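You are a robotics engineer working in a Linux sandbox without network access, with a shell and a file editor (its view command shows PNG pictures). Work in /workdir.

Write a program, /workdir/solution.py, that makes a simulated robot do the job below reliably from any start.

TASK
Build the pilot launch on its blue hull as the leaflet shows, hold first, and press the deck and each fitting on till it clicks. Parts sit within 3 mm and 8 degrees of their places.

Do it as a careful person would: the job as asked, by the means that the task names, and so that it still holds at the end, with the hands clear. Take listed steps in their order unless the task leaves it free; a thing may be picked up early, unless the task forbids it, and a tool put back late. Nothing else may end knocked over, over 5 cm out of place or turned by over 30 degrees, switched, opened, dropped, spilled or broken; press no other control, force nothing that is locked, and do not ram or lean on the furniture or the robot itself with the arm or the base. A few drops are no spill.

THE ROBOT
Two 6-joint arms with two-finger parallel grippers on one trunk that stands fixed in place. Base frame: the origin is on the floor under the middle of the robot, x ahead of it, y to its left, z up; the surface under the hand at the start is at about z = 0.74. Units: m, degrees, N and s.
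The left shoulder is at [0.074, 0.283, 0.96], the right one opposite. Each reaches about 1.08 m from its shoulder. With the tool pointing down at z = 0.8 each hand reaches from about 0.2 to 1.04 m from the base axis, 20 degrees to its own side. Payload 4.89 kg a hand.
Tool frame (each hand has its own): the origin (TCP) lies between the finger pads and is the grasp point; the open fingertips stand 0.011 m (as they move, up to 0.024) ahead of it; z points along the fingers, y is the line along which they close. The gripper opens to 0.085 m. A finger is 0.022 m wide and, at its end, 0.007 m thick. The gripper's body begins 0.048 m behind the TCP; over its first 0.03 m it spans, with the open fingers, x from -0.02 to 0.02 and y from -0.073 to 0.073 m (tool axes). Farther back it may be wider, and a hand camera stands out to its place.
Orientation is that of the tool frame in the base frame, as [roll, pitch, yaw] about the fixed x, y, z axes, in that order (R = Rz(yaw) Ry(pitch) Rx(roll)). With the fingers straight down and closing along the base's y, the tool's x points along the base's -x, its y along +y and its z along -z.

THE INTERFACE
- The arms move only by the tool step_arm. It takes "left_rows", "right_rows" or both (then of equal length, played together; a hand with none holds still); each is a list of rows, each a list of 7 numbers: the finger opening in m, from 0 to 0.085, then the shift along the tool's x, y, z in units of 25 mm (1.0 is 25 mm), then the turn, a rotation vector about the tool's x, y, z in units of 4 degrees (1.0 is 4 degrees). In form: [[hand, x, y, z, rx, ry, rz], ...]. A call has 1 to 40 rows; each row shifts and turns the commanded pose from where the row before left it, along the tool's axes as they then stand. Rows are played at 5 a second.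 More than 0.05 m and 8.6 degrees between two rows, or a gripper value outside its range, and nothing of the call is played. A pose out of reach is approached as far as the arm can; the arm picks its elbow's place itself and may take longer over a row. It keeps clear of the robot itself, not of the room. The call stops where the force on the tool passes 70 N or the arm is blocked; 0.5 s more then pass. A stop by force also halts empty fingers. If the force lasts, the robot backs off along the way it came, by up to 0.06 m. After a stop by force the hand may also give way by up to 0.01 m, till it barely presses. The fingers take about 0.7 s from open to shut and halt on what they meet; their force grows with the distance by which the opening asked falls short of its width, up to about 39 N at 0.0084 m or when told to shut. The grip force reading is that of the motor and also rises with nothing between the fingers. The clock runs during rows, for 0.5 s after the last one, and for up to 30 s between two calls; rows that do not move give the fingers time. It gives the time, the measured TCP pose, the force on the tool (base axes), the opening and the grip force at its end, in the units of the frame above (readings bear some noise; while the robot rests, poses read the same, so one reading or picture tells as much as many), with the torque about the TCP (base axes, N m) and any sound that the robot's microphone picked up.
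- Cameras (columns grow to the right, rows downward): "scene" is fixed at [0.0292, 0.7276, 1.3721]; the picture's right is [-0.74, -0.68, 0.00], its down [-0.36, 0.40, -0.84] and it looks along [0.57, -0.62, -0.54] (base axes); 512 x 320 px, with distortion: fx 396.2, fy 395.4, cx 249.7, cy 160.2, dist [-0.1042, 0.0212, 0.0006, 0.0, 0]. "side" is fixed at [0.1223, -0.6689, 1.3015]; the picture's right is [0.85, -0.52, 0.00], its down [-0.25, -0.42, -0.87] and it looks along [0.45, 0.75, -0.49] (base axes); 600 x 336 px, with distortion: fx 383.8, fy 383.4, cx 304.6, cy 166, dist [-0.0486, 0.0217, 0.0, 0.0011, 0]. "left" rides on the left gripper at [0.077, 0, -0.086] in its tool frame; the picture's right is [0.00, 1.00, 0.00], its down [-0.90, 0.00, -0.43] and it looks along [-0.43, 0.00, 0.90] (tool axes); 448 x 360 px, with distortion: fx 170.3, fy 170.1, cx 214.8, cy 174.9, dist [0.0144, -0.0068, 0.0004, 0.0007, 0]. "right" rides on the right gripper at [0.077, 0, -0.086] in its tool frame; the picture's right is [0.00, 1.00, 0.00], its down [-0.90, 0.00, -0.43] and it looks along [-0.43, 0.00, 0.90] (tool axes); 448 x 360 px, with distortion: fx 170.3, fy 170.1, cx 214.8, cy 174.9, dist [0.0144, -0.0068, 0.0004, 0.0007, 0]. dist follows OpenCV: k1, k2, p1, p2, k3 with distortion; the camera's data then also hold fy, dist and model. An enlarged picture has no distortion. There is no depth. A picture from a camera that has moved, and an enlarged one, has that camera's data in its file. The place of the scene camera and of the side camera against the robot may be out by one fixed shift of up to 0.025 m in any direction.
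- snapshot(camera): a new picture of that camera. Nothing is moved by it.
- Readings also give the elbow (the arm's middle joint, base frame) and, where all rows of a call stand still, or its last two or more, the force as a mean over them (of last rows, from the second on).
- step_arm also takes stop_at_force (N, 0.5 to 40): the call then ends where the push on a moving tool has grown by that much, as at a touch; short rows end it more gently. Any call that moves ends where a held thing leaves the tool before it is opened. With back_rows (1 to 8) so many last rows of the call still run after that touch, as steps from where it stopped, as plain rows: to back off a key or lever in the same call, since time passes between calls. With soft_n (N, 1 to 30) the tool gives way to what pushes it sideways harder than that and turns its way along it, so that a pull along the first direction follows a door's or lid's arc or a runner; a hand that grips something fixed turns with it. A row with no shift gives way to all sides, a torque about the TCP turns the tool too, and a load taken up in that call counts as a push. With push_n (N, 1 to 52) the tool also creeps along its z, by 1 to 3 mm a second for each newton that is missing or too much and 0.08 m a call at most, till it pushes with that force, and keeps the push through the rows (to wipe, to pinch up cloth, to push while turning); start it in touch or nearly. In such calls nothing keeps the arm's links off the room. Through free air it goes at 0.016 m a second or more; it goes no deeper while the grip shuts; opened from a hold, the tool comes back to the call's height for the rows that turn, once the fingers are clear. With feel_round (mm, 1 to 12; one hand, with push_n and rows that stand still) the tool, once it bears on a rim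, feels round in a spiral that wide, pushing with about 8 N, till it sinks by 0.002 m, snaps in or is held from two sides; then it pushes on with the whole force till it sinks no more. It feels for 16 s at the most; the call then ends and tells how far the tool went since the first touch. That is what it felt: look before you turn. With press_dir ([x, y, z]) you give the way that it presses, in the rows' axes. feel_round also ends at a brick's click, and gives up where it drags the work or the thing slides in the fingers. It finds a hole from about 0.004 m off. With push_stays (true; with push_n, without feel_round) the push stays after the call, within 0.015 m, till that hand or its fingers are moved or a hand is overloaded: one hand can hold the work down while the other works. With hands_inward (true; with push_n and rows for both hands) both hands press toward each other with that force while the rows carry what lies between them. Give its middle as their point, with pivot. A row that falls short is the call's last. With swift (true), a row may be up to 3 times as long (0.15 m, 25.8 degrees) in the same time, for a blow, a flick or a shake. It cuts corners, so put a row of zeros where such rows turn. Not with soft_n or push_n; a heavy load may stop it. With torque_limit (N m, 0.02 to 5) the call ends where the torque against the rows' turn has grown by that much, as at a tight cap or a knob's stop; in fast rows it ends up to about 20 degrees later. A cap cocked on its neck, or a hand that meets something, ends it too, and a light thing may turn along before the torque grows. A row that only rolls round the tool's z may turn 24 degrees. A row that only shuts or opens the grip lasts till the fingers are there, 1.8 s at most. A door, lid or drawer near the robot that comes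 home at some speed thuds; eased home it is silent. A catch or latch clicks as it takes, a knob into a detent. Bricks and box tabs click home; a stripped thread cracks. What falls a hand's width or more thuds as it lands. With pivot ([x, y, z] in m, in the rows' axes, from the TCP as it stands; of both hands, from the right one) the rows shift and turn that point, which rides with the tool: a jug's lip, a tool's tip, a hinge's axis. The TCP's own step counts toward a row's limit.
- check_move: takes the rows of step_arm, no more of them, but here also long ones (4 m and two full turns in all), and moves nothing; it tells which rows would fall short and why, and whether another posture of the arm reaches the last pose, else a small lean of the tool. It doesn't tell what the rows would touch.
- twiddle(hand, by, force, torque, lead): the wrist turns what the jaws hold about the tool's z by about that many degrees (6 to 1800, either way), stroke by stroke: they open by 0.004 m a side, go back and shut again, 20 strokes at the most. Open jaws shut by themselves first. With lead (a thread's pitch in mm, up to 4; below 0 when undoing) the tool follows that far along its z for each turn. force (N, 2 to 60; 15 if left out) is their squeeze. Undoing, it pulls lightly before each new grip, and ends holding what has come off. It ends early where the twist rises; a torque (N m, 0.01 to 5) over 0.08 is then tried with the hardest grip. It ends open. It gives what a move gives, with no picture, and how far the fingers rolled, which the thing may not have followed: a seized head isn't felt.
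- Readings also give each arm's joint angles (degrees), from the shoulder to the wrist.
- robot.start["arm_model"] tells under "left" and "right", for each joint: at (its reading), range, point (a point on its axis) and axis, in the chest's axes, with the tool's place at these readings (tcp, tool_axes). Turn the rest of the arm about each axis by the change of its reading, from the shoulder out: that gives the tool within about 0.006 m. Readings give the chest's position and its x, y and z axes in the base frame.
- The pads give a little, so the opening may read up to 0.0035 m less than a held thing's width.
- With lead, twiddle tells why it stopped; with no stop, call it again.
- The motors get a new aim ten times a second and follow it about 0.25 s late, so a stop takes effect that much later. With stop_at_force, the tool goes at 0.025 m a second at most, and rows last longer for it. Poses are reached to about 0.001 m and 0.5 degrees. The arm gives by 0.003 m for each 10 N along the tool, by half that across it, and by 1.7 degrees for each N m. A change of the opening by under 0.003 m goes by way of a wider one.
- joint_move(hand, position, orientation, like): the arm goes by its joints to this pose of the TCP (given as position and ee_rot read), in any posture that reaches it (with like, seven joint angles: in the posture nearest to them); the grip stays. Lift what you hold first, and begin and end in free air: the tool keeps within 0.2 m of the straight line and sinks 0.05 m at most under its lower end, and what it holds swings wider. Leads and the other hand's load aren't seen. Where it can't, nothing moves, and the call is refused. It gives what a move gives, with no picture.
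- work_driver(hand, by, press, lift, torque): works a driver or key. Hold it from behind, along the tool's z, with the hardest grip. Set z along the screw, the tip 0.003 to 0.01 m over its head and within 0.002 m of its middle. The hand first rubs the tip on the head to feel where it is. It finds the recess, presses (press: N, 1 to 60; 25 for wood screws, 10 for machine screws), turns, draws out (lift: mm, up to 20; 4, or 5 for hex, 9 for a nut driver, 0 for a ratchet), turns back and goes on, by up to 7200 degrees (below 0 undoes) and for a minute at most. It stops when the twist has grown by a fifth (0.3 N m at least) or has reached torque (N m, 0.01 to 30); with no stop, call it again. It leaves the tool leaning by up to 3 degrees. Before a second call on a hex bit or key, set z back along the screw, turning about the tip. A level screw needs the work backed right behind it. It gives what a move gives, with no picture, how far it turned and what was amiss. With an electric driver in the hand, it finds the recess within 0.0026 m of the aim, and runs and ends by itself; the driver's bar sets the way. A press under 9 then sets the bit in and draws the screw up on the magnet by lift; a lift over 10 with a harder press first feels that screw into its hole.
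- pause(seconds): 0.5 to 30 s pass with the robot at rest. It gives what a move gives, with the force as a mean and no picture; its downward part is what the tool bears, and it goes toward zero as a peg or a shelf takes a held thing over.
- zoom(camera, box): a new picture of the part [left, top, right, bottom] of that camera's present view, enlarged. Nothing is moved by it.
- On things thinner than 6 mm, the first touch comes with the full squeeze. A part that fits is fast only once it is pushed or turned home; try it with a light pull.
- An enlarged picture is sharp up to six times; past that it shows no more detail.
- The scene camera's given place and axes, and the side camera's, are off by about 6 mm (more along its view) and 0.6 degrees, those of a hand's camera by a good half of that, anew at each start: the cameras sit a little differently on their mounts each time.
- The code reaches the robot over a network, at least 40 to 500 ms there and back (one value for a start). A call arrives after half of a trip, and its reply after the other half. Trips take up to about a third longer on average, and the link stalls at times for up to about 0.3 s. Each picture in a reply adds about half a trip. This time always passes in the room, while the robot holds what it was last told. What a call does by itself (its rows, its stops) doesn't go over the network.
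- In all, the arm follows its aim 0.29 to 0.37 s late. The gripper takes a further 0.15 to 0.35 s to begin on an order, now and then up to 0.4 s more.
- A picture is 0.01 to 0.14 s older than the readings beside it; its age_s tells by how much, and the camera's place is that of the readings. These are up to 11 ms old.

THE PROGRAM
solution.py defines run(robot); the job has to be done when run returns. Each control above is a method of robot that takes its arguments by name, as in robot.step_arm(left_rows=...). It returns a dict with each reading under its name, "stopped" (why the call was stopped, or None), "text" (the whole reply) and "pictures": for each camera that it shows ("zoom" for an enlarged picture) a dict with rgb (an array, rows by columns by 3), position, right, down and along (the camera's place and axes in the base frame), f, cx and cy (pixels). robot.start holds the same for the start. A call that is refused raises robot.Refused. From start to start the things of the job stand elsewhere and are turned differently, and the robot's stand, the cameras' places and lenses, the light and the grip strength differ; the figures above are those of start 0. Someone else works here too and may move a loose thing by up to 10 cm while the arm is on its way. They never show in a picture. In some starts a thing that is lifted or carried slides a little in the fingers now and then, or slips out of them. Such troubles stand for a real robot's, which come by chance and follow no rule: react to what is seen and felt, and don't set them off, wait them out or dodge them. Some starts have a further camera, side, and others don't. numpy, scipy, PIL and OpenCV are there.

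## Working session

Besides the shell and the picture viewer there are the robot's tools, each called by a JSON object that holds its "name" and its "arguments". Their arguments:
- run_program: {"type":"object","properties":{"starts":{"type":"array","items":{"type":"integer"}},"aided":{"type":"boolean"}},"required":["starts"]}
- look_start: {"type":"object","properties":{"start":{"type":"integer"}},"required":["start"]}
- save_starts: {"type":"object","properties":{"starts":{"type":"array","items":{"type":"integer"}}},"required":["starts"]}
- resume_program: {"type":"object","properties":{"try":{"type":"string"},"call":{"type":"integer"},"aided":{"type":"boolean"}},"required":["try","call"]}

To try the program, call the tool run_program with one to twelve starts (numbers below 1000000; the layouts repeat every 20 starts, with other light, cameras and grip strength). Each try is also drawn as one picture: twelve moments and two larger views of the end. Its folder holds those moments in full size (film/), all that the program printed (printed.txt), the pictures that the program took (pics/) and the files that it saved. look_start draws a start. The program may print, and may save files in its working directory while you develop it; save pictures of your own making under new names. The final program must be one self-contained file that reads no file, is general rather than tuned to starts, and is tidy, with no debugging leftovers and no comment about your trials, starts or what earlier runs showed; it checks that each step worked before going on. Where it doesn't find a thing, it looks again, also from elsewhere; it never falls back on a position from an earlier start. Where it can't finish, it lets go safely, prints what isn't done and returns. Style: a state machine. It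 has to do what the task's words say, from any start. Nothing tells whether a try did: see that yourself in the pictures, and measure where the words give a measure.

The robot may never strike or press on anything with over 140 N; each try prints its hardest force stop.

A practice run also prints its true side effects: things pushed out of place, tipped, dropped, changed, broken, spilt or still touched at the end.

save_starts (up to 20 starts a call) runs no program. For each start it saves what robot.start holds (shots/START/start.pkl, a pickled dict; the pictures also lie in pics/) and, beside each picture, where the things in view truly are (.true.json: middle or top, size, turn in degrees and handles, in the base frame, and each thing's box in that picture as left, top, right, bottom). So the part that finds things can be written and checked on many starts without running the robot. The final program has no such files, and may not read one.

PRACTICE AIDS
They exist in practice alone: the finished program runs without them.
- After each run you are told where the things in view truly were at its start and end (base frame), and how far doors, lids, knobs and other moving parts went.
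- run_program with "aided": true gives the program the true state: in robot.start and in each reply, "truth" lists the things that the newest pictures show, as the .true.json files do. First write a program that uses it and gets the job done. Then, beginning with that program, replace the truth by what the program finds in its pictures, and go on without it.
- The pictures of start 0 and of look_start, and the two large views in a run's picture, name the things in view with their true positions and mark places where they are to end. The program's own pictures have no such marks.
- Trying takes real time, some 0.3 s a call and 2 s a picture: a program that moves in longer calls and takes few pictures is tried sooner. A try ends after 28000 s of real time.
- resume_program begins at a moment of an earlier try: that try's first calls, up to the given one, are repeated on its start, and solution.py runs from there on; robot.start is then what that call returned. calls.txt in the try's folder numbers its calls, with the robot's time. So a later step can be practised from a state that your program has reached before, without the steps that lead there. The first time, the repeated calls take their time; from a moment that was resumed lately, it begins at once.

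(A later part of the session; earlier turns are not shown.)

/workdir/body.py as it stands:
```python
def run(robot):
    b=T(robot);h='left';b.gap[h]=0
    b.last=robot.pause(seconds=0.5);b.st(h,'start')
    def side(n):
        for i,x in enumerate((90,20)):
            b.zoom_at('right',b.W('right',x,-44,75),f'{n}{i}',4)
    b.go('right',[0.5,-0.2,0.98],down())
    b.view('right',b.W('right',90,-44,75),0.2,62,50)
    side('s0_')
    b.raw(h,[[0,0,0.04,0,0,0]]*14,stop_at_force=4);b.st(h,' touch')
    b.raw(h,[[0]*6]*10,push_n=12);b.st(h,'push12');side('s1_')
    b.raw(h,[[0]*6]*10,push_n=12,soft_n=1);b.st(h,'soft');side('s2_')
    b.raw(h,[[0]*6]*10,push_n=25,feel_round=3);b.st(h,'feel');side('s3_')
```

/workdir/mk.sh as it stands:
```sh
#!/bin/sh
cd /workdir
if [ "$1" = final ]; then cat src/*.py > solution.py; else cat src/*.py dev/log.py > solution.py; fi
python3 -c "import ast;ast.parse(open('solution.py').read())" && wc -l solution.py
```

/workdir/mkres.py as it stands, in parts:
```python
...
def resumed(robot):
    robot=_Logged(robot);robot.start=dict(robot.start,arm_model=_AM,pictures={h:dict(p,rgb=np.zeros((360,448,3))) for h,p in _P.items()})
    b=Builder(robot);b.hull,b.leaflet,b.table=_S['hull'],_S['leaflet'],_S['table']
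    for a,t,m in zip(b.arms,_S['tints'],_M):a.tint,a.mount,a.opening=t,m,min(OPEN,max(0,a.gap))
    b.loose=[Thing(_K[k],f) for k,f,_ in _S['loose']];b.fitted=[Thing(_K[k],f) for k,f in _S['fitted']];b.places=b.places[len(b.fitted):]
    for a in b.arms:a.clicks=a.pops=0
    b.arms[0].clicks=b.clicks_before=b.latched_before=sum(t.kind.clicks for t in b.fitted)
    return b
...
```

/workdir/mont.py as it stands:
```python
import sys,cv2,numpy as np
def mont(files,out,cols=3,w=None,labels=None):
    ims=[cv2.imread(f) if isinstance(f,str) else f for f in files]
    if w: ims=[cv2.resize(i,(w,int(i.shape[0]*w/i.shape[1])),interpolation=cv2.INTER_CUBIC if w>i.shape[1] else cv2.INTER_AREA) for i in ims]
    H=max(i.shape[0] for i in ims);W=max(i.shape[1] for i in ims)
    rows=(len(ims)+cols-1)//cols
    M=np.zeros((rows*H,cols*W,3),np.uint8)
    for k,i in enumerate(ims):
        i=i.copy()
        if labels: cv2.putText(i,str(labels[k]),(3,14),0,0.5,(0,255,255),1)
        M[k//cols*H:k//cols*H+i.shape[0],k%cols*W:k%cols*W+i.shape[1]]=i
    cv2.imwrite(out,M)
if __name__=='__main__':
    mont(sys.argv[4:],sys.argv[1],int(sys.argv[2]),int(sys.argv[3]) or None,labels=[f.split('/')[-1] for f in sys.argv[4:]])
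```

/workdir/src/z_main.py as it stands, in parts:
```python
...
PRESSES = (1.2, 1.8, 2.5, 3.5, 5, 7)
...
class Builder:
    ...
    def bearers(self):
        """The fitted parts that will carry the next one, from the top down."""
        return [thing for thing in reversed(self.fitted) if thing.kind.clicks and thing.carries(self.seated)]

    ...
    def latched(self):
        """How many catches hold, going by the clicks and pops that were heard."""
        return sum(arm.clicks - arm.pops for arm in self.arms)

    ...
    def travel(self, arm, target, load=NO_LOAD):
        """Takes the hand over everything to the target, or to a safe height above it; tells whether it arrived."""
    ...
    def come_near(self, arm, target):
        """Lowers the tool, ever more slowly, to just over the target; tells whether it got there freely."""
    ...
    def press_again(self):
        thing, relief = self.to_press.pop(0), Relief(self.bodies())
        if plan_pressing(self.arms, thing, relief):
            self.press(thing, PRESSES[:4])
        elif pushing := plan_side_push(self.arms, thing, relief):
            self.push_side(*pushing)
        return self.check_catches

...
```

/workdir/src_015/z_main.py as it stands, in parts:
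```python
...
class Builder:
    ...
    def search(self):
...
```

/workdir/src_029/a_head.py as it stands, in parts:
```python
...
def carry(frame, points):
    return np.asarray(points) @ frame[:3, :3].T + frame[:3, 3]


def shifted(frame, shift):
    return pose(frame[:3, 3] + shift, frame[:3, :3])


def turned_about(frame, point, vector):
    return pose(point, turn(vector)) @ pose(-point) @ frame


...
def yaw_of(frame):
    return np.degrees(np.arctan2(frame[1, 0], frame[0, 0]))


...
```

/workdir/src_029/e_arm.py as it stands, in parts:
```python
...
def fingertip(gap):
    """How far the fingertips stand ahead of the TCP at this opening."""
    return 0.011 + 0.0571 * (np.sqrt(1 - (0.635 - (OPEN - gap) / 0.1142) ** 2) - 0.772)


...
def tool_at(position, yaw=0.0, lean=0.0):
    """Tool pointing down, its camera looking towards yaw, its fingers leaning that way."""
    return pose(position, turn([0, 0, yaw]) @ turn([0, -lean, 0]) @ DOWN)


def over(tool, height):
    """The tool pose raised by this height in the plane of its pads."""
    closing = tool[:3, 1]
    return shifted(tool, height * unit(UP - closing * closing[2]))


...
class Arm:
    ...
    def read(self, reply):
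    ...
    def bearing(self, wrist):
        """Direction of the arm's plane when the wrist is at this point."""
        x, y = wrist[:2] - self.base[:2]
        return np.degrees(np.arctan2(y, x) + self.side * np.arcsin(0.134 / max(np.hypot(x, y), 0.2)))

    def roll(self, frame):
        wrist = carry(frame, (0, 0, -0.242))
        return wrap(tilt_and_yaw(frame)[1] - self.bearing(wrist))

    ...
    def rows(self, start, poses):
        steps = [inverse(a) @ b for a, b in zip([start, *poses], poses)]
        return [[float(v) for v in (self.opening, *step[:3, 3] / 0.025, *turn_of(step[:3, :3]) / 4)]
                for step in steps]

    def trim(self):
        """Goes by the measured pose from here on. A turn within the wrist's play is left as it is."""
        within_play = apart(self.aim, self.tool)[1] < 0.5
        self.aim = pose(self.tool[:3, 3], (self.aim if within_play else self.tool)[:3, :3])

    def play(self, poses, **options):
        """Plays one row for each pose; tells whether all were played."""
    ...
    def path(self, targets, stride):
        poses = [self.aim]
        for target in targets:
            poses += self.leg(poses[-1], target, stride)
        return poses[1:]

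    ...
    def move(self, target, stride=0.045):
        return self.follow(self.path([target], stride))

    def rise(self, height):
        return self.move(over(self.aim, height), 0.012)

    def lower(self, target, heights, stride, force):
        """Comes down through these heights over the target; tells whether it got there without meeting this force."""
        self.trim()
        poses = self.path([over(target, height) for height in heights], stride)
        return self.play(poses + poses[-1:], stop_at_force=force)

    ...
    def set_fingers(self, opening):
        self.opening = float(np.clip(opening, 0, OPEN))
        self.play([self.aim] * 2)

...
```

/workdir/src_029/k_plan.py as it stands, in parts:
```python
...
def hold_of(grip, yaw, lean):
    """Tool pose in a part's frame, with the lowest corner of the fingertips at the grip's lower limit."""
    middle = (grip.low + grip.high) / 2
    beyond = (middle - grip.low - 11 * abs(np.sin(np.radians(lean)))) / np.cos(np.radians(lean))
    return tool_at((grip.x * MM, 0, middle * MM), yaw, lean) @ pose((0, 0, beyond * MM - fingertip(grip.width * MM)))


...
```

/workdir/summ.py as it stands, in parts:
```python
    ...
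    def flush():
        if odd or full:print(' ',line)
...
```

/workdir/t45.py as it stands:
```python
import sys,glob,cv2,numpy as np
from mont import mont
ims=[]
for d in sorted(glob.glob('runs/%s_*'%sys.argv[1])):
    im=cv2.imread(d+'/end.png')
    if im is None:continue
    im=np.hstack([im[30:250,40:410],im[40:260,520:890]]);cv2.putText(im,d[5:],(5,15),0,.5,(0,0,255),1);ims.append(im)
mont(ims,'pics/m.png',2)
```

```bash
cd /workdir && cp -r src src_029 && python3 t45.py 029 && python3 summ.py runs/029_start* | cut -c1-700
```

```text
== runs/029_start45 The pilot launch is built. / sim 1084 s, cpu 31 s
  #211 bollard l pin0.6 r(-2.3,-4.2 0.20) <miss_pick>
  #218 bollard l pinGONE <sweep> <ex#225 0.77> FOUND[0.830 0.493 0.750] up[0.00 -0.00 1.00]
== runs/029_start46 The pilot launch is built. / sim 1101 s, cpu 43 s
  #133 motor l pin0.5 r(-1.8,3.8 0.10) <miss_pick>
  #140 motor l L20/20 pinGONE <sweep> <ex#147 0.77> FOUND[0.608 0.397 0.750] up[-0.00 0.00 1.00]
== runs/029_start47 The pilot launch is built. / sim 1185 s, cpu 29 s
== runs/029_start48 The pilot launch is built. / sim 1170 s, cpu 35 s
  #170 servo l L18/18 RELAY w14 c6.1 pin1.1 r(-0.1,0.1 1.00) g(0.2,1.0 0.94) <set_down> <ex#186 1.00> FOUND[0.586 0.331 0.753] up[-0.00 0.00 1.00]
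== runs/029_start49 The pilot launch is built. / sim 1714 s, cpu 179 s
  #195 deck l pin3.6 r(0.2,-0.1 0.85) g(0.0,0.2 0.86) {carry_over:the held thing left the tool; the comman} <lose_part> <sweep> <ex#210 0.64> FOUND[0.692 0.003 0.833] up[0.00 0.00 1.00]
  #218 deck l pin1.1 r(1.0,-0.3 0.48) g(0.0,-0.2 0.53) sl0.0/0.83 | t10.1 F2 [-0.1 0.4 10.1] <back_off> <set_aside> <set_down> <ex#238 1.00> FOUND[0.498 0.079 0.759] up[0.00 -0.00 1.00]
  #415 cabin r pin0.7 r(0.1,-0.0 0.79) g(-0.0,-0.6 0.81) THUD {carry_over:the held thing left the tool; the comman} <lose_part> <sweep> <ex#431 0.81> FOUND[0.601 -0.085 0.756] up[-0.00 0.00 1.00] <drag> {drag:the force on the tool changed by as much} <ex#445 1.00> FOUND[0.587 -0.077 0.757] up[-0.00 -0.00 1.00]
  #453 cabin r L40/40 RELAY w54 c21.7 pin0.2 r(-0.1,0.1 0.94) g(0.3,0.9 0.94) <set_down> <ex#469 1.00> FOUND[0.527 0.029 0.757] up[-0.00 0.00 1.00]
  #601 radar dom r pin0.8 r(0.0,0.1 0.98) g(-0.0,0.9 0.99) {carry_over:the held thing left the tool; the comman} <lose_part> <sweep> <ex#616 0.83> FOUND[0.782 -0.193 0.751] up[1.00 -0.00 -0.00]
  #624 radar dom r L10/10 RELAY w22 c26.1 pin0.2 r(-0.3,0.1 0.96) g(-0.2,0.7 0.99) <set_down> <ex#641 1.00> FOUND[0.528 0.004 0.751] up[1.00 0.00 -0.01]
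  #650 radar dom l L25/65 RELAY w22 c7.0 pin0.4 r(-0.0,-0.1 0.97) g(-0.5,0.2 0.96) <set_down> <ex#667 1.00> FOUND[0.528 0.004 0.749] up[-0.00 0.00 1.00]
== runs/029_start50 The pilot launch is built. / sim 1108 s, cpu 40 s
  #80 trim weig l L10/10 pin2.0 r(-0.1,0.1 0.87) g(-0.1,-0.0 0.92) {carry_over:the held thing left the tool; the comman} <lose_part> <sweep> <ex#96 0.88> FOUND[0.751 0.200 0.748] up[-0.00 -0.00 1.00]
  #104 trim weig l L10/10 pin0.7 r(-0.2,0.8 0.88) g(-0.0,-0.2 0.89) sl2.3/0.72 | t0.1 F3 [-0.3 0.1 0.1] P t0.2 F1 [0.0 -0.2 0.2]
  #228 bollard l pin0.7 r(0.2,0.5 0.80) g(-0.3,-0.7 0.75) sl9.0/0.66 | t1.8 SNAP F2 [0.8 0.3 0.0]
  #389 cabin r pin1.0 r(0.2,0.2 0.78) g(0.1,0.5 0.78) sl5.2/0.66 | F1 [-0.3 -0.3 6.6] P t1.4 SNAP t0.4 F2 [0.1 0.5 0.4]
== runs/029_start51 The pilot launch is built. / sim 1115 s, cpu 39 s
   <look_for_hull> hull [0.6600 0.0950 0.7399] -90.11 met 0.76 found 19, least like 0.53
  #175 servo l L10/10 RELAY w26 c2.4 pin0.6 r(-0.3,0.3 0.95) g(0.2,0.1 0.88) <set_down> <ex#192 1.00> FOUND[0.488 0.008 0.754] up[-0.00 0.00 1.00]
== runs/029_start52 The pilot launch is built. / sim 1192 s, cpu 62 s
  #80 trim weig l pin1.0 r(1.9,-4.2 0.15) <miss_pick>
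  #88 trim weig l L20/20 pinGONE <sweep> <ex#95 0.92> FOUND[0.794 0.350 0.748] up[-0.00 -0.00 1.00]
  #362 life raft r pin1.0 r(-0.4,0.2 0.96) g(-0.0,-1.2 0.94) THUD {carry_over:the held thing left the tool; the comman} <lose_part> <sweep> <ex#377 0.75> FOUND[0.617 -0.102 0.753] up[0.00 0.00 1.00]
  #385 life raft r L18/18 RELAY w32 c5.5 pin0.6 r(-0.2,-0.1 0.98) g(0.2,-0.6 0.96) <set_down> <ex#400 1.00> FOUND[0.543 -0.005 0.753] up[-0.00 -0.00 1.00]
  #434 cabin r pin1.0 r(-0.0,0.2 0.90) g(-0.1,-0.8 0.93) sl5.2/0.79 | F1 [-0.5 0.3 6.5] P SNAP t0.3 F2 [-0.1 0.2 0.3]
  #550 radar dom r pin0.6 r(-0.4,-0.0 0.97) g(-0.0,-0.5 0.98) sl-3.0/0.58 | F1 [-0.2 -0.1 6.3] P t1.3 SNAP t0.2 F2 [0.4 -0.3 0.2]
== runs/029_start53 The pilot launch is built. / sim 1044 s, cpu 28 s
== runs/029_start54 The pilot launch is built. / sim 1114 s, cpu 37 s
  #176 servo l L18/18 RELAY w26 c3.7 pin0.8 r(0.3,-0.1 0.95) g(-0.2,-1.1 0.96) <set_down> <ex#191 1.00> FOUND[0.638 -0.231 0.753] up[0.00 -0.00 1.00]
== runs/029_start55 The pilot launch is built. / sim 1212 s, cpu 52 s
  #112 battery l pin0.4 r(0.1,-0.0 0.91) g(-0.2,-0.3 0.92) sl4.0/0.67 | t0.5 F2 [-0.1 0.7 0.4] P t0.3 F1 [-0.4 -0.2 0.3]
  #351 towing po r pin1.3 r(-4.2,3.1 0.12) <miss_pick>
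  #358 towing po r pinGONE <sweep> <ex#365 0.76> FOUND[0.793 -0.241 0.753] up[0.00 0.00 1.00]
  #373 towing po r pin0.6 r(0.3,-0.2 0.78) g(-0.1,-0.2 0.73) sl-1.2/0.59 | t5.1 SNAP F2 [-0.1 -0.9 0.7]
  #421 cabin r pin0.6 r(0.3,-0.1 0.65) g(-0.1,-1.7 0.68) {carry_over:the held thing left the tool; the comman} <lose_part> <sweep> <ex#437 0.91> FOUND[0.526 -0.194 0.757] up[-0.00 0.00 1.00]
  #581 mast r pin1.1 r(-0.1,-0.2 0.70) g(-0.1,-1.4 0.69) sl0.0/0.84 | F1 [-0.4 -0.8 6.2] P t2.0 SNAP,POP t0.7 F1 [0.0 0.1 0.7] <press_again> roof roof t0.4 t0.4 t0.5 t0.7 F1 [0.9 1.3 0.7] <press_again> NOWAY POP,SNAP F2  <press_again> cabin cabin SNAP t0.6 F1 [-0.5 0.8 0.6]
== runs/029_start56 The pilot launch is built. / sim 1167 s, cpu 26 s
```

View /workdir/pics/m.png

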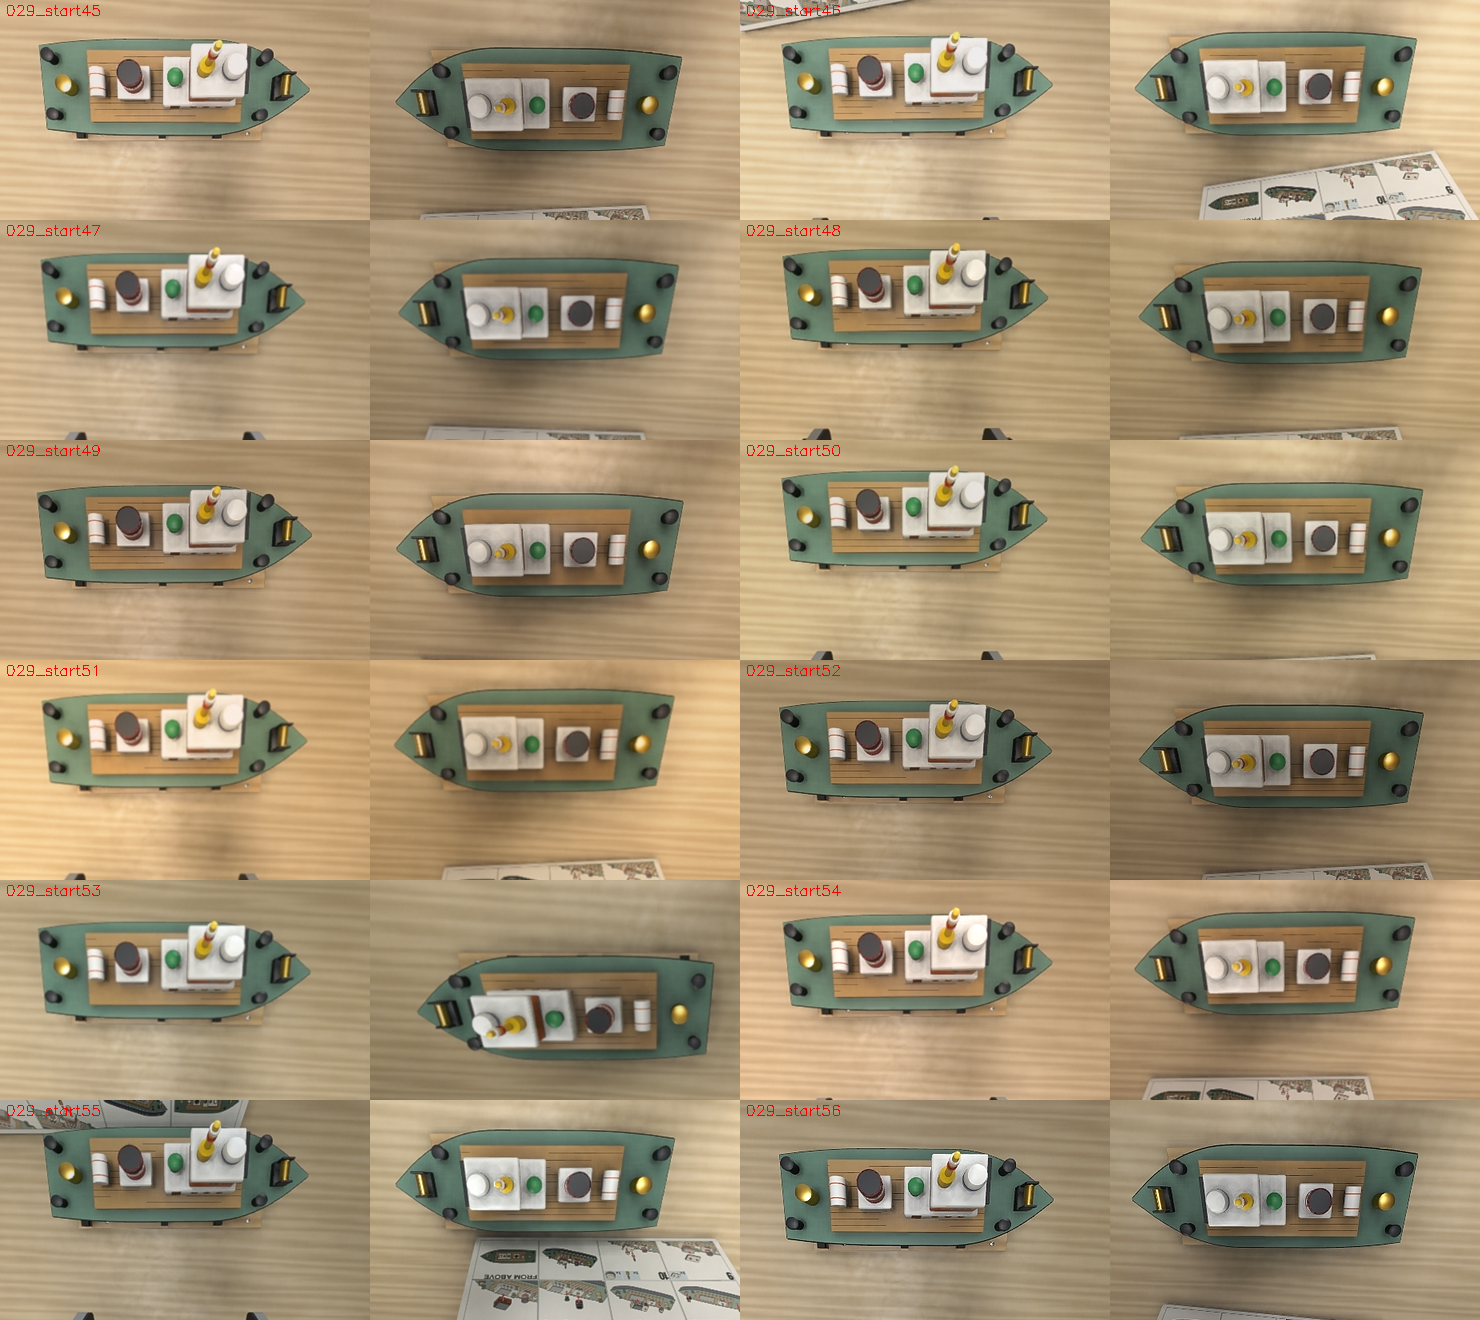

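```bash
cd /workdir && cat > t50.py <<'EOF'
from lib import *
import re
for kind in sys.argv[1].split(','):
 for d in sorted(sum((glob.glob('runs/'+g) for g in sys.argv[2:]),[])):
    L=open(d+'/events.txt').read().split('\n')
    for i,l in enumerate(L):
        m=re.match(r'\s+PRESS %s \[(.*)\]'%kind,l)
        if not m or 'press_on' not in L[i-1]:continue
        T=np.array(m.group(1).split(),float);rows=[]
        for k in L[i+1:]:
            if not k.startswith('     #'):break
            if 'stop_at_force' in k:
                p=np.array(re.search(r'} \[(.*?)\] F',k).group(1).split(),float)-T
                r=re.search(r'row (\d+)',k)
                rows.append('%s%s%s'%(p.round(1),'r'+r.group(1) if r else '',' '+re.search('heard: ([a-z, ]+?)( stopped|$)',k).group(1).upper() if 'heard' in k else ''))
        print(d[5:],kind,*rows[-3:])
EOF
python3 t50.py mast '018_*' '021_*' '029_*'; grep -A32 'PRESS mast' runs/029_start55/events.txt | cut -c1-150 | tail -26
```

```text
018_start21 mast [-0.1  0.2  8.2] [-0.6 -0.1  2.1]r38 [ 0.  -0.5  1. ]r14 SNAP
018_start22 mast [-0.5  0.   9.7] [-0.3 -2.3  1.6]r39 [-1.  -1.6  0.8]r6 SNAP
018_start23 mast [-0.4 -0.2  1.6] [ 0.3 -1.   1.3]r6 [-0.3  0.4  0.9]r6 SNAP
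018_start24 mast [0.2 0.5 8.8] [0.4 0.5 1.6]r40 [0.4 0.5 0.5]r12 SNAP
018_start25 mast [0.2 0.1 1.3] [0.2 0.1 1.2]r4 [-0.2 -0.4  0.5]r8 SNAP
018_start27 mast [ 1.1 -0.6  1.9] [ 1.1 -0.6  1.7]r4 [ 1.  -0.5  0.5]r13 SNAP
018_start28 mast [-0.1 -0.3  9.3] [0.3 0.3 1.7] [0.2 0.3 0.3]r10 SNAP
018_start29 mast [-0.3  0.2  1.7] [-0.3  0.   1.1]r7 [-0.5  0.2  0. ]r14 SNAP
018_start30 mast [-0.6  0.5  8.4] [-0.8  0.4  1.2]r40 [-0.8  0.5  0.1]r10 SNAP
018_start31 mast [-0.2 -0.2  9. ] [0.5 0.2 1.3] [-0.1 -0.3  0.4]r10 SNAP
018_start32 mast [-0.2 -0.2  8.6] [0.4 0.2 1.5]r40 [ 0.2 -0.1  0.4]r13 SNAP
021_start33 mast [0.9 1.5 1.6] [1.4 0.  1.6]r4 [0.1 0.6 0.4]r12 SNAP, POP
021_start34 mast [0.4 1.2 1.7] [-0.1  0.7  1.4]r4 [0.2 0.7 0.6]r12 SNAP
021_start35 mast [-0.4  0.3  8.6] [-0.6  0.   1.6]r40 [-0.6  0.3  0.2]r9 SNAP
021_start36 mast [-0.2 -0.3  8.6] [0.6 0.4 1.6]r40 [ 0.4 -0.3  1. ]r9 SNAP
021_start37 mast [-0.3 -0.1  1.7] [ 1.  -0.5  1.7]r6 [ 0.5 -0.6  0.6]r5 SNAP
021_start38 mast [-1.8  0.6  1.7] [-1.1 -0.3  1.2]r7 [-0.4 -0.5  0.1]r9 SNAP
021_start39 mast [0.3 0.  1.5] [-0.2 -0.7  1.4]r5 [ 0.3 -0.2  0.5]r7 SNAP
021_start40 mast [-0.5  0.   1.5] [-0.5  0.   1.5]r4 [-0.3 -0.2  0.5]r12 SNAP
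021_start41 mast [-0.1 -0.5  8.5] [-0.2 -0.6  1.4]r40 [ 0.  -0.8  0.5]r8 SNAP
021_start42 mast [ 0.3 -1.2  2.4] [-0.1 -0.2  1.7]r11 [ 0.2 -0.4  1.2]r9 SNAP
021_start43 mast [-0.2  0.4  8.7] [0.7 0.  1.2] [0.5 0.2 0.3]r9 SNAP
021_start44 mast [ 0.1 -0.4  8.9] [-0.3  0.5  1.5]r35 [-0.8  0.6  0.3]r12 SNAP
029_start45 mast [-0.2  0.3  9.3] [0.1 0.2 2. ]r35 [-0.1  1.1  1.1]r14 SNAP
029_start46 mast [0.  0.1 1.5] [0.  0.1 1.4]r7 [0.  0.1 0.2]r12 SNAP
029_start47 mast [0.3 0.3 8.9] [0.4 0.2 1.6]r40 [0.8 0.2 0.4]r11 SNAP
029_start48 mast [-0.7 -0.5  8.1] [-0.1 -0.9  1.7]r39 [-0.3 -1.2  0.7]r6 SNAP
029_start49 mast [ 0.1 -0.1  9.5] [ 0.1 -0.1  1.8]r40 [-0.1  0.   0.9]r10 SNAP
029_start50 mast [0.2 0.6 9.1] [-0.6  0.1  1.7]r40 [-0.8  0.2  0.3]r11 SNAP
029_start51 mast [0.2 0.3 9.2] [-0.4  0.2  1.9]r40 [-0.6  0.2  0.6]r14 SNAP
029_start52 mast [ 0.3 -0.1  8.9] [0.2 0.2 1.5]r40 [ 0.3 -0.3  0.1]r13 SNAP
029_start53 mast [-0.3  0.2  8.6] [ 0.1 -0.2  1.8]r40 [-0.3  0.   0.6]r12 SNAP
029_start54 mast [-0.6 -1.   2.4] [-0.6 -1.   2.1]r2 [-0.7 -0.9  1. ]r10 SNAP
029_start55 mast [-0.5 -0.2  9.1] [-0.5 -0.1  2. ]r38 [0.  0.1 0.7]r7 SNAP, POP
029_start56 mast [0.  0.3 8.1] [-0.1 -0.2  1.1]r38 [ 0.1 -0.4  0. ]r14 SNAP
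     #604 r 30 {'stop_at_force': 1.8} [610.0 7.0 964.2] F [0.5 0.1 0.2] gap 0.0 heard: snap, pop stopped in row 7 (right hand): the force on the tool 
     #605 r 5 {} [610.2 7.2 994.0] F [-0.2 0.1 0.4] gap 0.0
1110s #605 book 
1110s #605 check_catches 
1110s #605 press_again 
     PRESS roof [610.0 -7.1 906.0]
     PRESS roof [610.0 -7.1 906.0]
     #606 r 7 {} [611.2 -6.3 981.4] F [-0.1 0.0 -0.1] gap 31.9
     #607 r 12 {'stop_at_force': 4} [610.3 -8.9 928.9] F [-0.6 0.0 1.3] gap 31.9
     #608 r 9 {'stop_at_force': 4} [608.1 -6.4 918.5] F [0.1 0.0 0.7] gap 31.9
     #609 r 6 {'stop_at_force': 2.5} [610.9 -7.2 913.5] F [-0.7 0.3 1.2] gap 31.9
     #610 r 3 {'stop_at_force': 2.5} [609.8 -7.6 916.0] F [-0.5 0.0 0.0] gap 31.9
     #611 r 3 {'stop_at_force': 2.5} [609.4 -6.5 914.7] F [0.2 -0.7 0.3] gap 31.9
     #612 r 40 {'stop_at_force': 1.2} [610.6 -6.9 906.4] F [0.1 -0.8 0.7] gap 31.9 stopped in row 40 (right hand): the force on the tool changed by as
     #613 r 23 {'stop_at_force': 1.8} [610.6 -6.9 906.4] F [0.2 0.1 1.0] gap 31.9 stopped in row 4 (right hand): the force on the tool changed by as m
     #614 r 23 {'stop_at_force': 2.5} [610.0 -6.7 906.5] F [0.1 -0.7 0.6] gap 31.9 stopped in row 9 (right hand): the force on the tool changed by as 
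     #615 r 24 {'stop_at_force': 3.5} [610.9 -5.8 906.7] F [-0.3 0.3 0.5] gap 31.9 stopped in row 12 (right hand): the force on the tool changed by as
     #616 r 5 {} [610.6 -5.7 936.3] F [-0.3 0.0 0.2] gap 31.9
1140s #616 check_catches 
1140s #616 press_again 
     PRESS wheelhouse NOWAY
     #617 r 20 {} [542.4 -6.6 891.8] F [-0.0 -0.1 0.2] gap 0.2
     #618 r 3 {} [540.8 -8.1 891.5] F [0.1 0.1 0.1] gap 0.2
     #619 r 11 {'stop_at_force': 3} [555.8 -6.9 877.8] F [-0.3 0.2 -1.4] gap 0.2
     #620 r 37 {'stop_at_force': 1.2} [563.0 -6.9 870.2] F [-0.3 0.0 -0.3] gap 0.2 stopped in row 29 (right hand): the force on the tool changed by as
     #621 r 11 {'stop_at_force': 1.8} [563.0 -7.4 868.9] F [-0.6 0.2 0.3] gap 0.2 stopped in row 7 (right hand): the force on the tool changed by as m
```

```bash
cd /workdir && grep -n -B3 'PRESS mast' runs/029_start55/events.txt | cut -c1-120 | head; cat > dev/exp.py <<'EOF'
def run(robot):
    b=resumed(robot);arm=b.arms[1];mast=b.seated;stack=b.bearers();rng=np.random.default_rng(1)
    b.arms[0].clicks=0
    out=open('cycles.txt','w');res={}
    def say(*a):out.write(' '.join(map(str,a))+'\n');out.flush()
    def press(method):
        yaw=arm.bearing(mast.middle)+rng.uniform(-60,60)
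        tool=tool_at(carry(mast.frame,(0,0,0.057+fingertip(0))),yaw);arm.opening=0
        arm.set_fingers(0);b.travel(arm,tool);c,p=arm.clicks,arm.pops;forces=PRESSES[:5]
        if b.come_near(arm,tool):
            if method=='B':forces=(2.6,3.5,5)
            if method=='C':arm.lower(tool,[-0.005],0.0007,1.8)
            if method=='D':
                arm.lower(tool,[-0.005],0.00025,1.2);a=rng.uniform(0,6.28)
                if arm.clicks==c:arm.lower(shifted(tool,0.005*np.array([np.cos(a),np.sin(a),0])),[-0.005],0.00025,3)
            for force in forces:
                if arm.clicks>c:break
                arm.lower(tool,[-0.005],0.00025,force)
        e=(arm.tool[:3,3]-tool[:3,3])*1e3
        arm.trim();arm.rise(0.03)
        say(method,'snaps',arm.clicks-c,'pops',arm.pops-p,e.round(1))
        res.setdefault(method,[]).append((arm.clicks-c,arm.pops-p))
    def repair(want,things):
        b.to_press=list(things)
        while arm.clicks-arm.pops+b.arms[0].clicks-b.arms[0].pops<want and b.to_press:b.press_again()
        return b.latched()==want
    def pull():
        pick=tool_at((mast.frame@hold_of(mast.kind.grips[0],0,0))[:3,3],yaw_of(b.hull)+180*(abs(arm.roll(tool_at(mast.middle,yaw_of(b.hull))))>90))
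        arm.opening=0.024;b.travel(arm,pick);p=arm.pops
        arm.move(over(pick,0.012),0.012);b.come_near(arm,pick);arm.lower(pick,[0],0.001,3);arm.set_fingers(0);arm.trim()
        for k in (2,-2,4,-4):
            if arm.pops==p:arm.play([turned_about(arm.aim,mast.frame[:3,3],k*pick[:3,1])]*2);arm.play([turned_about(arm.aim,mast.frame[:3,3],-k*pick[:3,1])]*2)
        arm.trim();arm.play(arm.path([over(pick,0.006)],0.001)+[over(pick,0.006)]*2)
        arm.set_fingers(0.022);arm.trim();arm.rise(0.07);say('   pull pops',arm.pops-p,'latched',b.latched())
    b.fitted.append(mast)
    for n in range(48):
        press('ABCD'[n%4])
        if not repair(1,2*[*stack,mast]):say('stuck',b.latched());break
        pull()
        if not repair(0,2*stack):say('stuck after pull',b.latched());break
    for k,v in res.items():print(k,len(v),'snapped',sum(x[0]>0 for x in v),'popped',sum(x[1]>0 for x in v))
EOF
```

```text
762-     #596 r 2 {} [610.5 7.3 916.3] F [-0.1 -0.1 -0.1] gap 21.7
763-     #597 r 9 {} [609.6 6.5 994.8] F [0.0 -0.2 0.0] gap 21.7
764-1091s #597 press_on 
765:     PRESS mast [610.0 6.9 963.5]
```

```bash
cd /workdir && python3 mkres.py 029_start55 597 dev/exp.py && python3 -c "import ast;ast.parse(open('solution.py').read())"
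```

```text
(no output)
```

{"name": "resume_program", "arguments": {"try": "029_start55", "call": 597}}

```text
start 55: the program ran to its end; ended at 7060 s after 2244 calls; force stops 0; side effects: none; picture: runs/030_start55/film.png
truly, at the start (base frame, m): steering servo middle [0.569, 0.431, 0.753], turned 59.0 degrees; launch motor middle [0.45, 0.25, 0.75], turned -14.0 degrees; launch battery middle [0.41, 0.412, 0.75], turned 34.0 degrees; trim weight middle [0.5, 0.376, 0.748], turned -53.0 degrees; main deck middle [0.474, 0.085, 0.758], turned -98.0 degrees; deck bollard middle [0.558, 0.327, 0.75], turned 128.0 degrees; deck bollard middle [0.591, 0.377, 0.75], turned -26.0 degrees; deck bollard middle [0.363, 0.321, 0.75], turned -167.0 degrees; deck bollard middle [0.548, 0.371, 0.75], turned 27.0 degrees; towing post middle [0.713, -0.253, 0.753], turned 82.0 degrees; anchor winch middle [0.785, -0.335, 0.753], turned 144.0 degrees; launch cabin middle [0.508, -0.237, 0.756], turned 0.0 degrees; life raft middle [0.478, -0.083, 0.753], turned -53.0 degrees; mushroom vent middle [0.792, -0.157, 0.75], turned 173.0 degrees; smoke stack middle [0.75, -0.163, 0.757], turned 68.0 degrees; wheelhouse middle [0.655, -0.319, 0.756], turned -54.0 degrees
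truly, at the end (base frame, m): steering servo middle [0.609, 0.12, 0.789], turned -89.0 degrees; launch motor middle [0.61, 0.076, 0.786], turned -89.0 degrees; launch battery middle [0.611, 0.014, 0.786], turned -89.0 degrees; trim weight middle [0.611, -0.035, 0.784], turned -89.0 degrees; main deck middle [0.611, 0.043, 0.829], turned -89.0 degrees; deck bollard middle [0.577, -0.083, 0.82], turned 37.0 degrees; deck bollard middle [0.574, 0.189, 0.82], turned -115.0 degrees; deck bollard middle [0.647, -0.082, 0.82], turned 103.0 degrees; deck bollard middle [0.644, 0.19, 0.82], turned -108.0 degrees; towing post middle [0.609, 0.17, 0.823], turned 136.0 degrees; anchor winch middle [0.613, -0.109, 0.823], turned -89.0 degrees; launch cabin middle [0.611, 0.003, 0.837], turned -89.0 degrees; life raft middle [0.61, 0.127, 0.833], turned -90.0 degrees; mushroom vent middle [0.611, 0.034, 0.857], turned -167.0 degrees; smoke stack middle [0.61, 0.083, 0.857], turned 99.0 degrees; wheelhouse middle [0.612, -0.009, 0.863], turned -89.0 degrees
A 11 snapped 1 popped 2
B 11 snapped 1 popped 2
C 11 snapped 0 popped 2
D 11 snapped 2 popped 2
```

```bash
cd /workdir && head -40 runs/030_start55/cycles.txt; ./mk.sh final
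```

```text
A snaps 1 pops 0 [-0.7  0.1  0.9]
   pull pops 1 latched 0
B snaps 0 pops 0 [ 0.7 -0.5  0.7]
   pull pops 2 latched -1
C snaps 0 pops 0 [-0.3  0.1  0.7]
   pull pops 2 latched -1
D snaps 0 pops 0 [-1.1  0.4  0.6]
   pull pops 2 latched 0
A snaps 0 pops 0 [0.6 1.3 0.6]
   pull pops 2 latched -1
B snaps 0 pops 2 [ 0.  -0.1  0.4]
   pull pops 2 latched 0
C snaps 0 pops 2 [-0.6  0.4  0.5]
   pull pops 2 latched 0
D snaps 0 pops 0 [-0.1  0.1  0.5]
   pull pops 2 latched 0
A snaps 0 pops 0 [-0.2 -0.2  0.8]
   pull pops 2 latched 0
B snaps 0 pops 0 [-1.3  0.7  0.6]
   pull pops 1 latched 0
C snaps 0 pops 0 [-0.2 -0.3  0.7]
   pull pops 1 latched 0
D snaps 0 pops 0 [-1.   0.4  0.4]
   pull pops 2 latched -1
A snaps 0 pops 0 [-1.3 -0.1  0.8]
   pull pops 2 latched 0
B snaps 0 pops 0 [0.8 0.6 0.5]
   pull pops 1 latched 0
C snaps 0 pops 0 [1.3 0.1 0.6]
   pull pops 1 latched 0
D snaps 0 pops 0 [-0.6  0.5  0.5]
   pull pops 1 latched 0
A snaps 0 pops 0 [ 0.3 -1.1  0.5]
   pull pops 2 latched 0
B snaps 0 pops 0 [ 0.7 -0.3  0.6]
   pull pops 2 latched -1
C snaps 0 pops 0 [-1.2  1.   0.7]
   pull pops 1 latched 0
D snaps 0 pops 0 [1.  0.1 0.5]
   pull pops 2 latched -1
2119 solution.py
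```

```bash
cd /workdir && diff -r src src_029 && echo same; python3 - <<'EOF'
import ast,re,collections
s=open('solution.py').read();t=ast.parse(s)
words=collections.Counter(re.findall(r'[A-Za-z_]\w*',re.sub(r'""".*?"""|#.*','',s,flags=re.S if False else 0)))
used=collections.Counter()
for n in ast.walk(t):
    if isinstance(n,ast.Name) and isinstance(n.ctx,ast.Load):used[n.id]+=1
    if isinstance(n,ast.Attribute) and isinstance(n.ctx,ast.Load):used[n.attr]+=1
for n in ast.walk(t):
    if isinstance(n,(ast.FunctionDef,ast.ClassDef)) and not used[n.name] and not n.name.startswith('__'):print('unused def',n.name)
    if isinstance(n,(ast.Import,ast.ImportFrom)):
        for a in n.names:
            if not used[(a.asname or a.name).split('.')[0]]:print('unused import',a.name)
    if isinstance(n,ast.Name) and isinstance(n.ctx,ast.Store) and not used[n.id] and n.id!='_':print('unused name',n.id,n.lineno)
    if isinstance(n,ast.Attribute) and isinstance(n.ctx,ast.Store) and not used[n.attr]:print('unused attr',n.attr,n.lineno)
for f in ast.walk(t):
    if isinstance(f,ast.FunctionDef):
        loads={n.id for n in ast.walk(f) if isinstance(n,ast.Name) and isinstance(n.ctx,ast.Load)}
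        for n in ast.walk(f):
            if isinstance(n,ast.Name) and isinstance(n.ctx,ast.Store) and n.id not in loads and n.id!='_':print('unused local',f.name,n.id)
        for a in f.args.args:
            if a.arg not in loads and a.arg!='self':print('unused arg',f.name,a.arg)
EOF
awk 'length>120' solution.py; grep -n 'open(\|print(\|truth\|pickle\|sleep' solution.py; grep -n '#' solution.py; python3 - <<'EOF'
import re
s=open('/workdir/solution.py').read()
for m in re.finditer(r'\n{4,}',s):print('blank run at line',s[:m.start()].count('\n')+1)
for m in re.finditer(r'[^\n]\n{1,2}# ------',s):print('tight header at line',s[:m.start()].count('\n')+1)
EOF
cat src/f_hull.py
```

```text
same
1246:def shows_print(view, thing):
1257:    return lower if block.kind.printed and not any(shows_print(view, upper) for view in views) else upper
2111:            print(f"Not done, as {self.trouble}:", ", ".join(kind.name for kind, _ in self.places))
2113:            print("Not done: every part is in place, but a catch has popped and wouldn't click again.")
2115:            print("The pilot launch is built.")
22:# ---------------------------------------------------------------- poses
87:# ---------------------------------------------------------------- shapes
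212:# ---------------------------------------------------------------- the kit, in mm, x towards the bow
334:# ---------------------------------------------------------------- pictures
451:# ---------------------------------------------------------------- the arms
649:# ---------------------------------------------------------------- finding the hull
729:# ---------------------------------------------------------------- colours
731:# Each tone: its tolerance in tint, and a chain of (redness, blueness, brightness) against the bare table.
811:# ---------------------------------------------------------------- room to move
916:# ---------------------------------------------------------------- finding parts by their colours
1156:# ---------------------------------------------------------------- measuring parts by their edges
1354:# ---------------------------------------------------------------- choosing arm and grip
1471:# ---------------------------------------------------------------- standing a part up on a free spot
1594:# ---------------------------------------------------------------- the job
1598:# Each round of a search: the hand's offset for a sweep, the least likeness of a lead and the least worth of a find.
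1629:    # What is known of the table and the boat
1676:    # Moves that several states share
1770:    # States: finding hull and parts
1866:    # States: taking a part
2031:    # States: fitting a part
2102:    # States: the end
blank run at line 446


# ---------------------------------------------------------------- finding the hull

def greenness(rgb):
    red, green, blue = np.moveaxis(np.log(rgb.astype(np.float32) + 15), -1, 0)
    return green - 0.75 * red - 0.25 * blue


def spot_hull(views):
    """Rough pose of the hull from its green top in wide pictures, or None."""
    cell = 0.004
    xs, ys = np.arange(0.3, 1.1, cell), np.arange(-0.6, 0.6, cell)
    grid = np.stack([*np.meshgrid(xs, ys, indexing="ij"), np.full((len(xs), len(ys)), TABLE + 0.07)], -1)
    votes = np.zeros(grid.shape[:2], np.float32)
    for view in views:
        green = greenness(cv2.GaussianBlur(view.rgb, (0, 0), 0.8))
        green = np.tanh((green - np.median(green[:len(green) // 2]) - 0.17) / 0.05)
        votes += (cv2.remap(green, view.project(grid).astype(np.float32), None, cv2.INTER_LINEAR)
                  * view.shows(grid.reshape(-1, 3)).reshape(votes.shape))
    span = np.arange(-54, 55) * cell / MM
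    patch = np.stack(np.meshgrid(span, span, indexing="ij"), -1)
    best, found = 0.15 * len(views), None
    for yaw in range(-180, 180, 3):
        x, y = np.moveaxis(patch @ turn([0, 0, yaw])[:2, :2], -1, 0)
        top = (np.abs(y) < np.interp(x, *np.transpose(HALF_BEAM), left=0, right=0)) & ((abs(x) > 98) | (abs(y) > 41))
        match = cv2.filter2D(votes, -1, (top / top.sum()).astype(np.float32), borderType=cv2.BORDER_CONSTANT)
        i, j = np.unravel_index(match.argmax(), match.shape)
        if match[i, j] > best:
            best, found = match[i, j], pose((xs[i], ys[j], TABLE), yaw=yaw)
    return found


def stance(arm, eye, yaw, lean=0.0):
    """Tool pose that brings the camera to this point, or as near to it as the arm reaches."""
    frame = tool_at((0, 0, 0), yaw, lean)
    frame = shifted(frame, eye - carry(frame, CAMERA[:3, 3]))
    home = arm.base + (0.55, 0, 0) - frame[:3, 3]
    for share in np.arange(0, 1, 0.02):
        drawn_in = shifted(frame, share * home * (1, 1, 0))
        if arm.slack(drawn_in) > 0.003:
            break
    return drawn_in


HULL_LOOKS = [((-0.06, 0.04, 0.35), 0, 0), ((-0.01, 0.10, 0.31), -90, 0), ((-0.20, 0.04, 0.24), 0, 25),
              ((-0.01, 0.05, 0.26), 0, -20), ((-0.01, -0.02, 0.33), 90, 0)]
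HULL_ENDS = [box_corners((0.085, -0.062, 0.07), (0.20, 0.062, 0.077)),
             box_corners((-0.175, -0.064, 0.07), (-0.08, 0.064, 0.077))]


def green_edges(view):
    """The view with only the borders of the hull's green left to see."""
    red, green, blue = np.moveaxis(cv2.GaussianBlur(view.rgb.astype(np.float32), (0, 0), 0.9), -1, 0)
    excess = green - 0.75 * red - 0.25 * blue
    view = copy.copy(view)
    view.smooth = np.repeat(0.25 * np.clip(excess / max(np.percentile(excess, 90), 5), 0, 1.2)[..., None], 3, -1)
    return view


def calibrate(albums, hull):
    """Fits the hull's pose and each camera's seat on its mount; also gives the least share of edges met."""
    albums = [[green_edges(view) for view in views] for views in albums]
    spread = np.array([0.01, 0.01, 0.002, 1e-4, 1e-4, 3] + ([0.004] * 3 + [0.5] * 3) * len(albums))
    total = np.zeros(len(spread))
    for reach in (7, 6, 4, 3, 2, 1.4, 1, 0.7, 0.7):
        frame = hull @ twist(total[:6])
        table = []
        for number, views in enumerate(albums, 1):
            columns = slice(6 * number, 6 * number + 6)
            for view in views:
                view.frame = view.tool @ CAMERA @ twist(total[columns])
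                points, pulls, offsets, clear, lengths = view.measure(HULL_MARKS, frame, 2.5 * reach)
                rows = np.zeros((len(points), len(spread)))
                rows[:, :6], rows[:, columns] = leverage(points, pulls, frame), -leverage(points, pulls, view.frame)
                table.append((rows, offsets, clear * lengths / 10, np.full(len(points), number)))
        rows, offsets, weights, numbers = map(np.concatenate, zip(*table))
        total += robust_step(rows, offsets, weights, 2 * reach, spread, total)
    met = min(np.mean(np.abs(offsets[numbers == number + 1]) < 1.2) for number in range(len(albums)))
    return hull @ twist(total[:6]), [twist(part) for part in total[6:].reshape(-1, 6)], met
```

```bash
cd /workdir && python3 - <<'EOF'
s=open('src/d_view.py').read().rstrip('\n')+'\n';open('src/d_view.py','w').write(s)
EOF
./mk.sh final && python3 - <<'EOF'
import re
s=open('/workdir/solution.py').read()
print([s[:m.start()].count('\n')+1 for m in re.finditer(r'\n{4,}|[^\n]\n{1,2}# ------',s)])
EOF
sed -n 440,452p solution.py; sed -n 600,606p runs/029_start55/calls.txt | cut -c1-300; cp solution.py final_a.py
```

```text
2117 solution.py
[]
    step = np.zeros(rows.shape[1])
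    for width in (2.0, 1.4, 1.0, 0.7, 0.7):
        trust = weights / (1 + ((offsets - rows @ step) / (width * scale)) ** 2) ** 2
        scaled = rows * spread
        normal = scaled.T @ (scaled * trust[:, None]) + np.eye(len(spread))
        step = spread * np.linalg.solve(normal, scaled.T @ (trust * offsets) - so_far / spread)
    return step


# ---------------------------------------------------------------- the arms

OPEN = 0.085
DOWN = np.diag([-1.0, 1.0, -1.0])
600 1096.5 s step_arm
601 1097.5 s step_arm
602 1098.6 s step_arm
603 1106.7 s step_arm
604 1108.7 s step_arm
605 1110.4 s step_arm
606 1113.1 s step_arm
```

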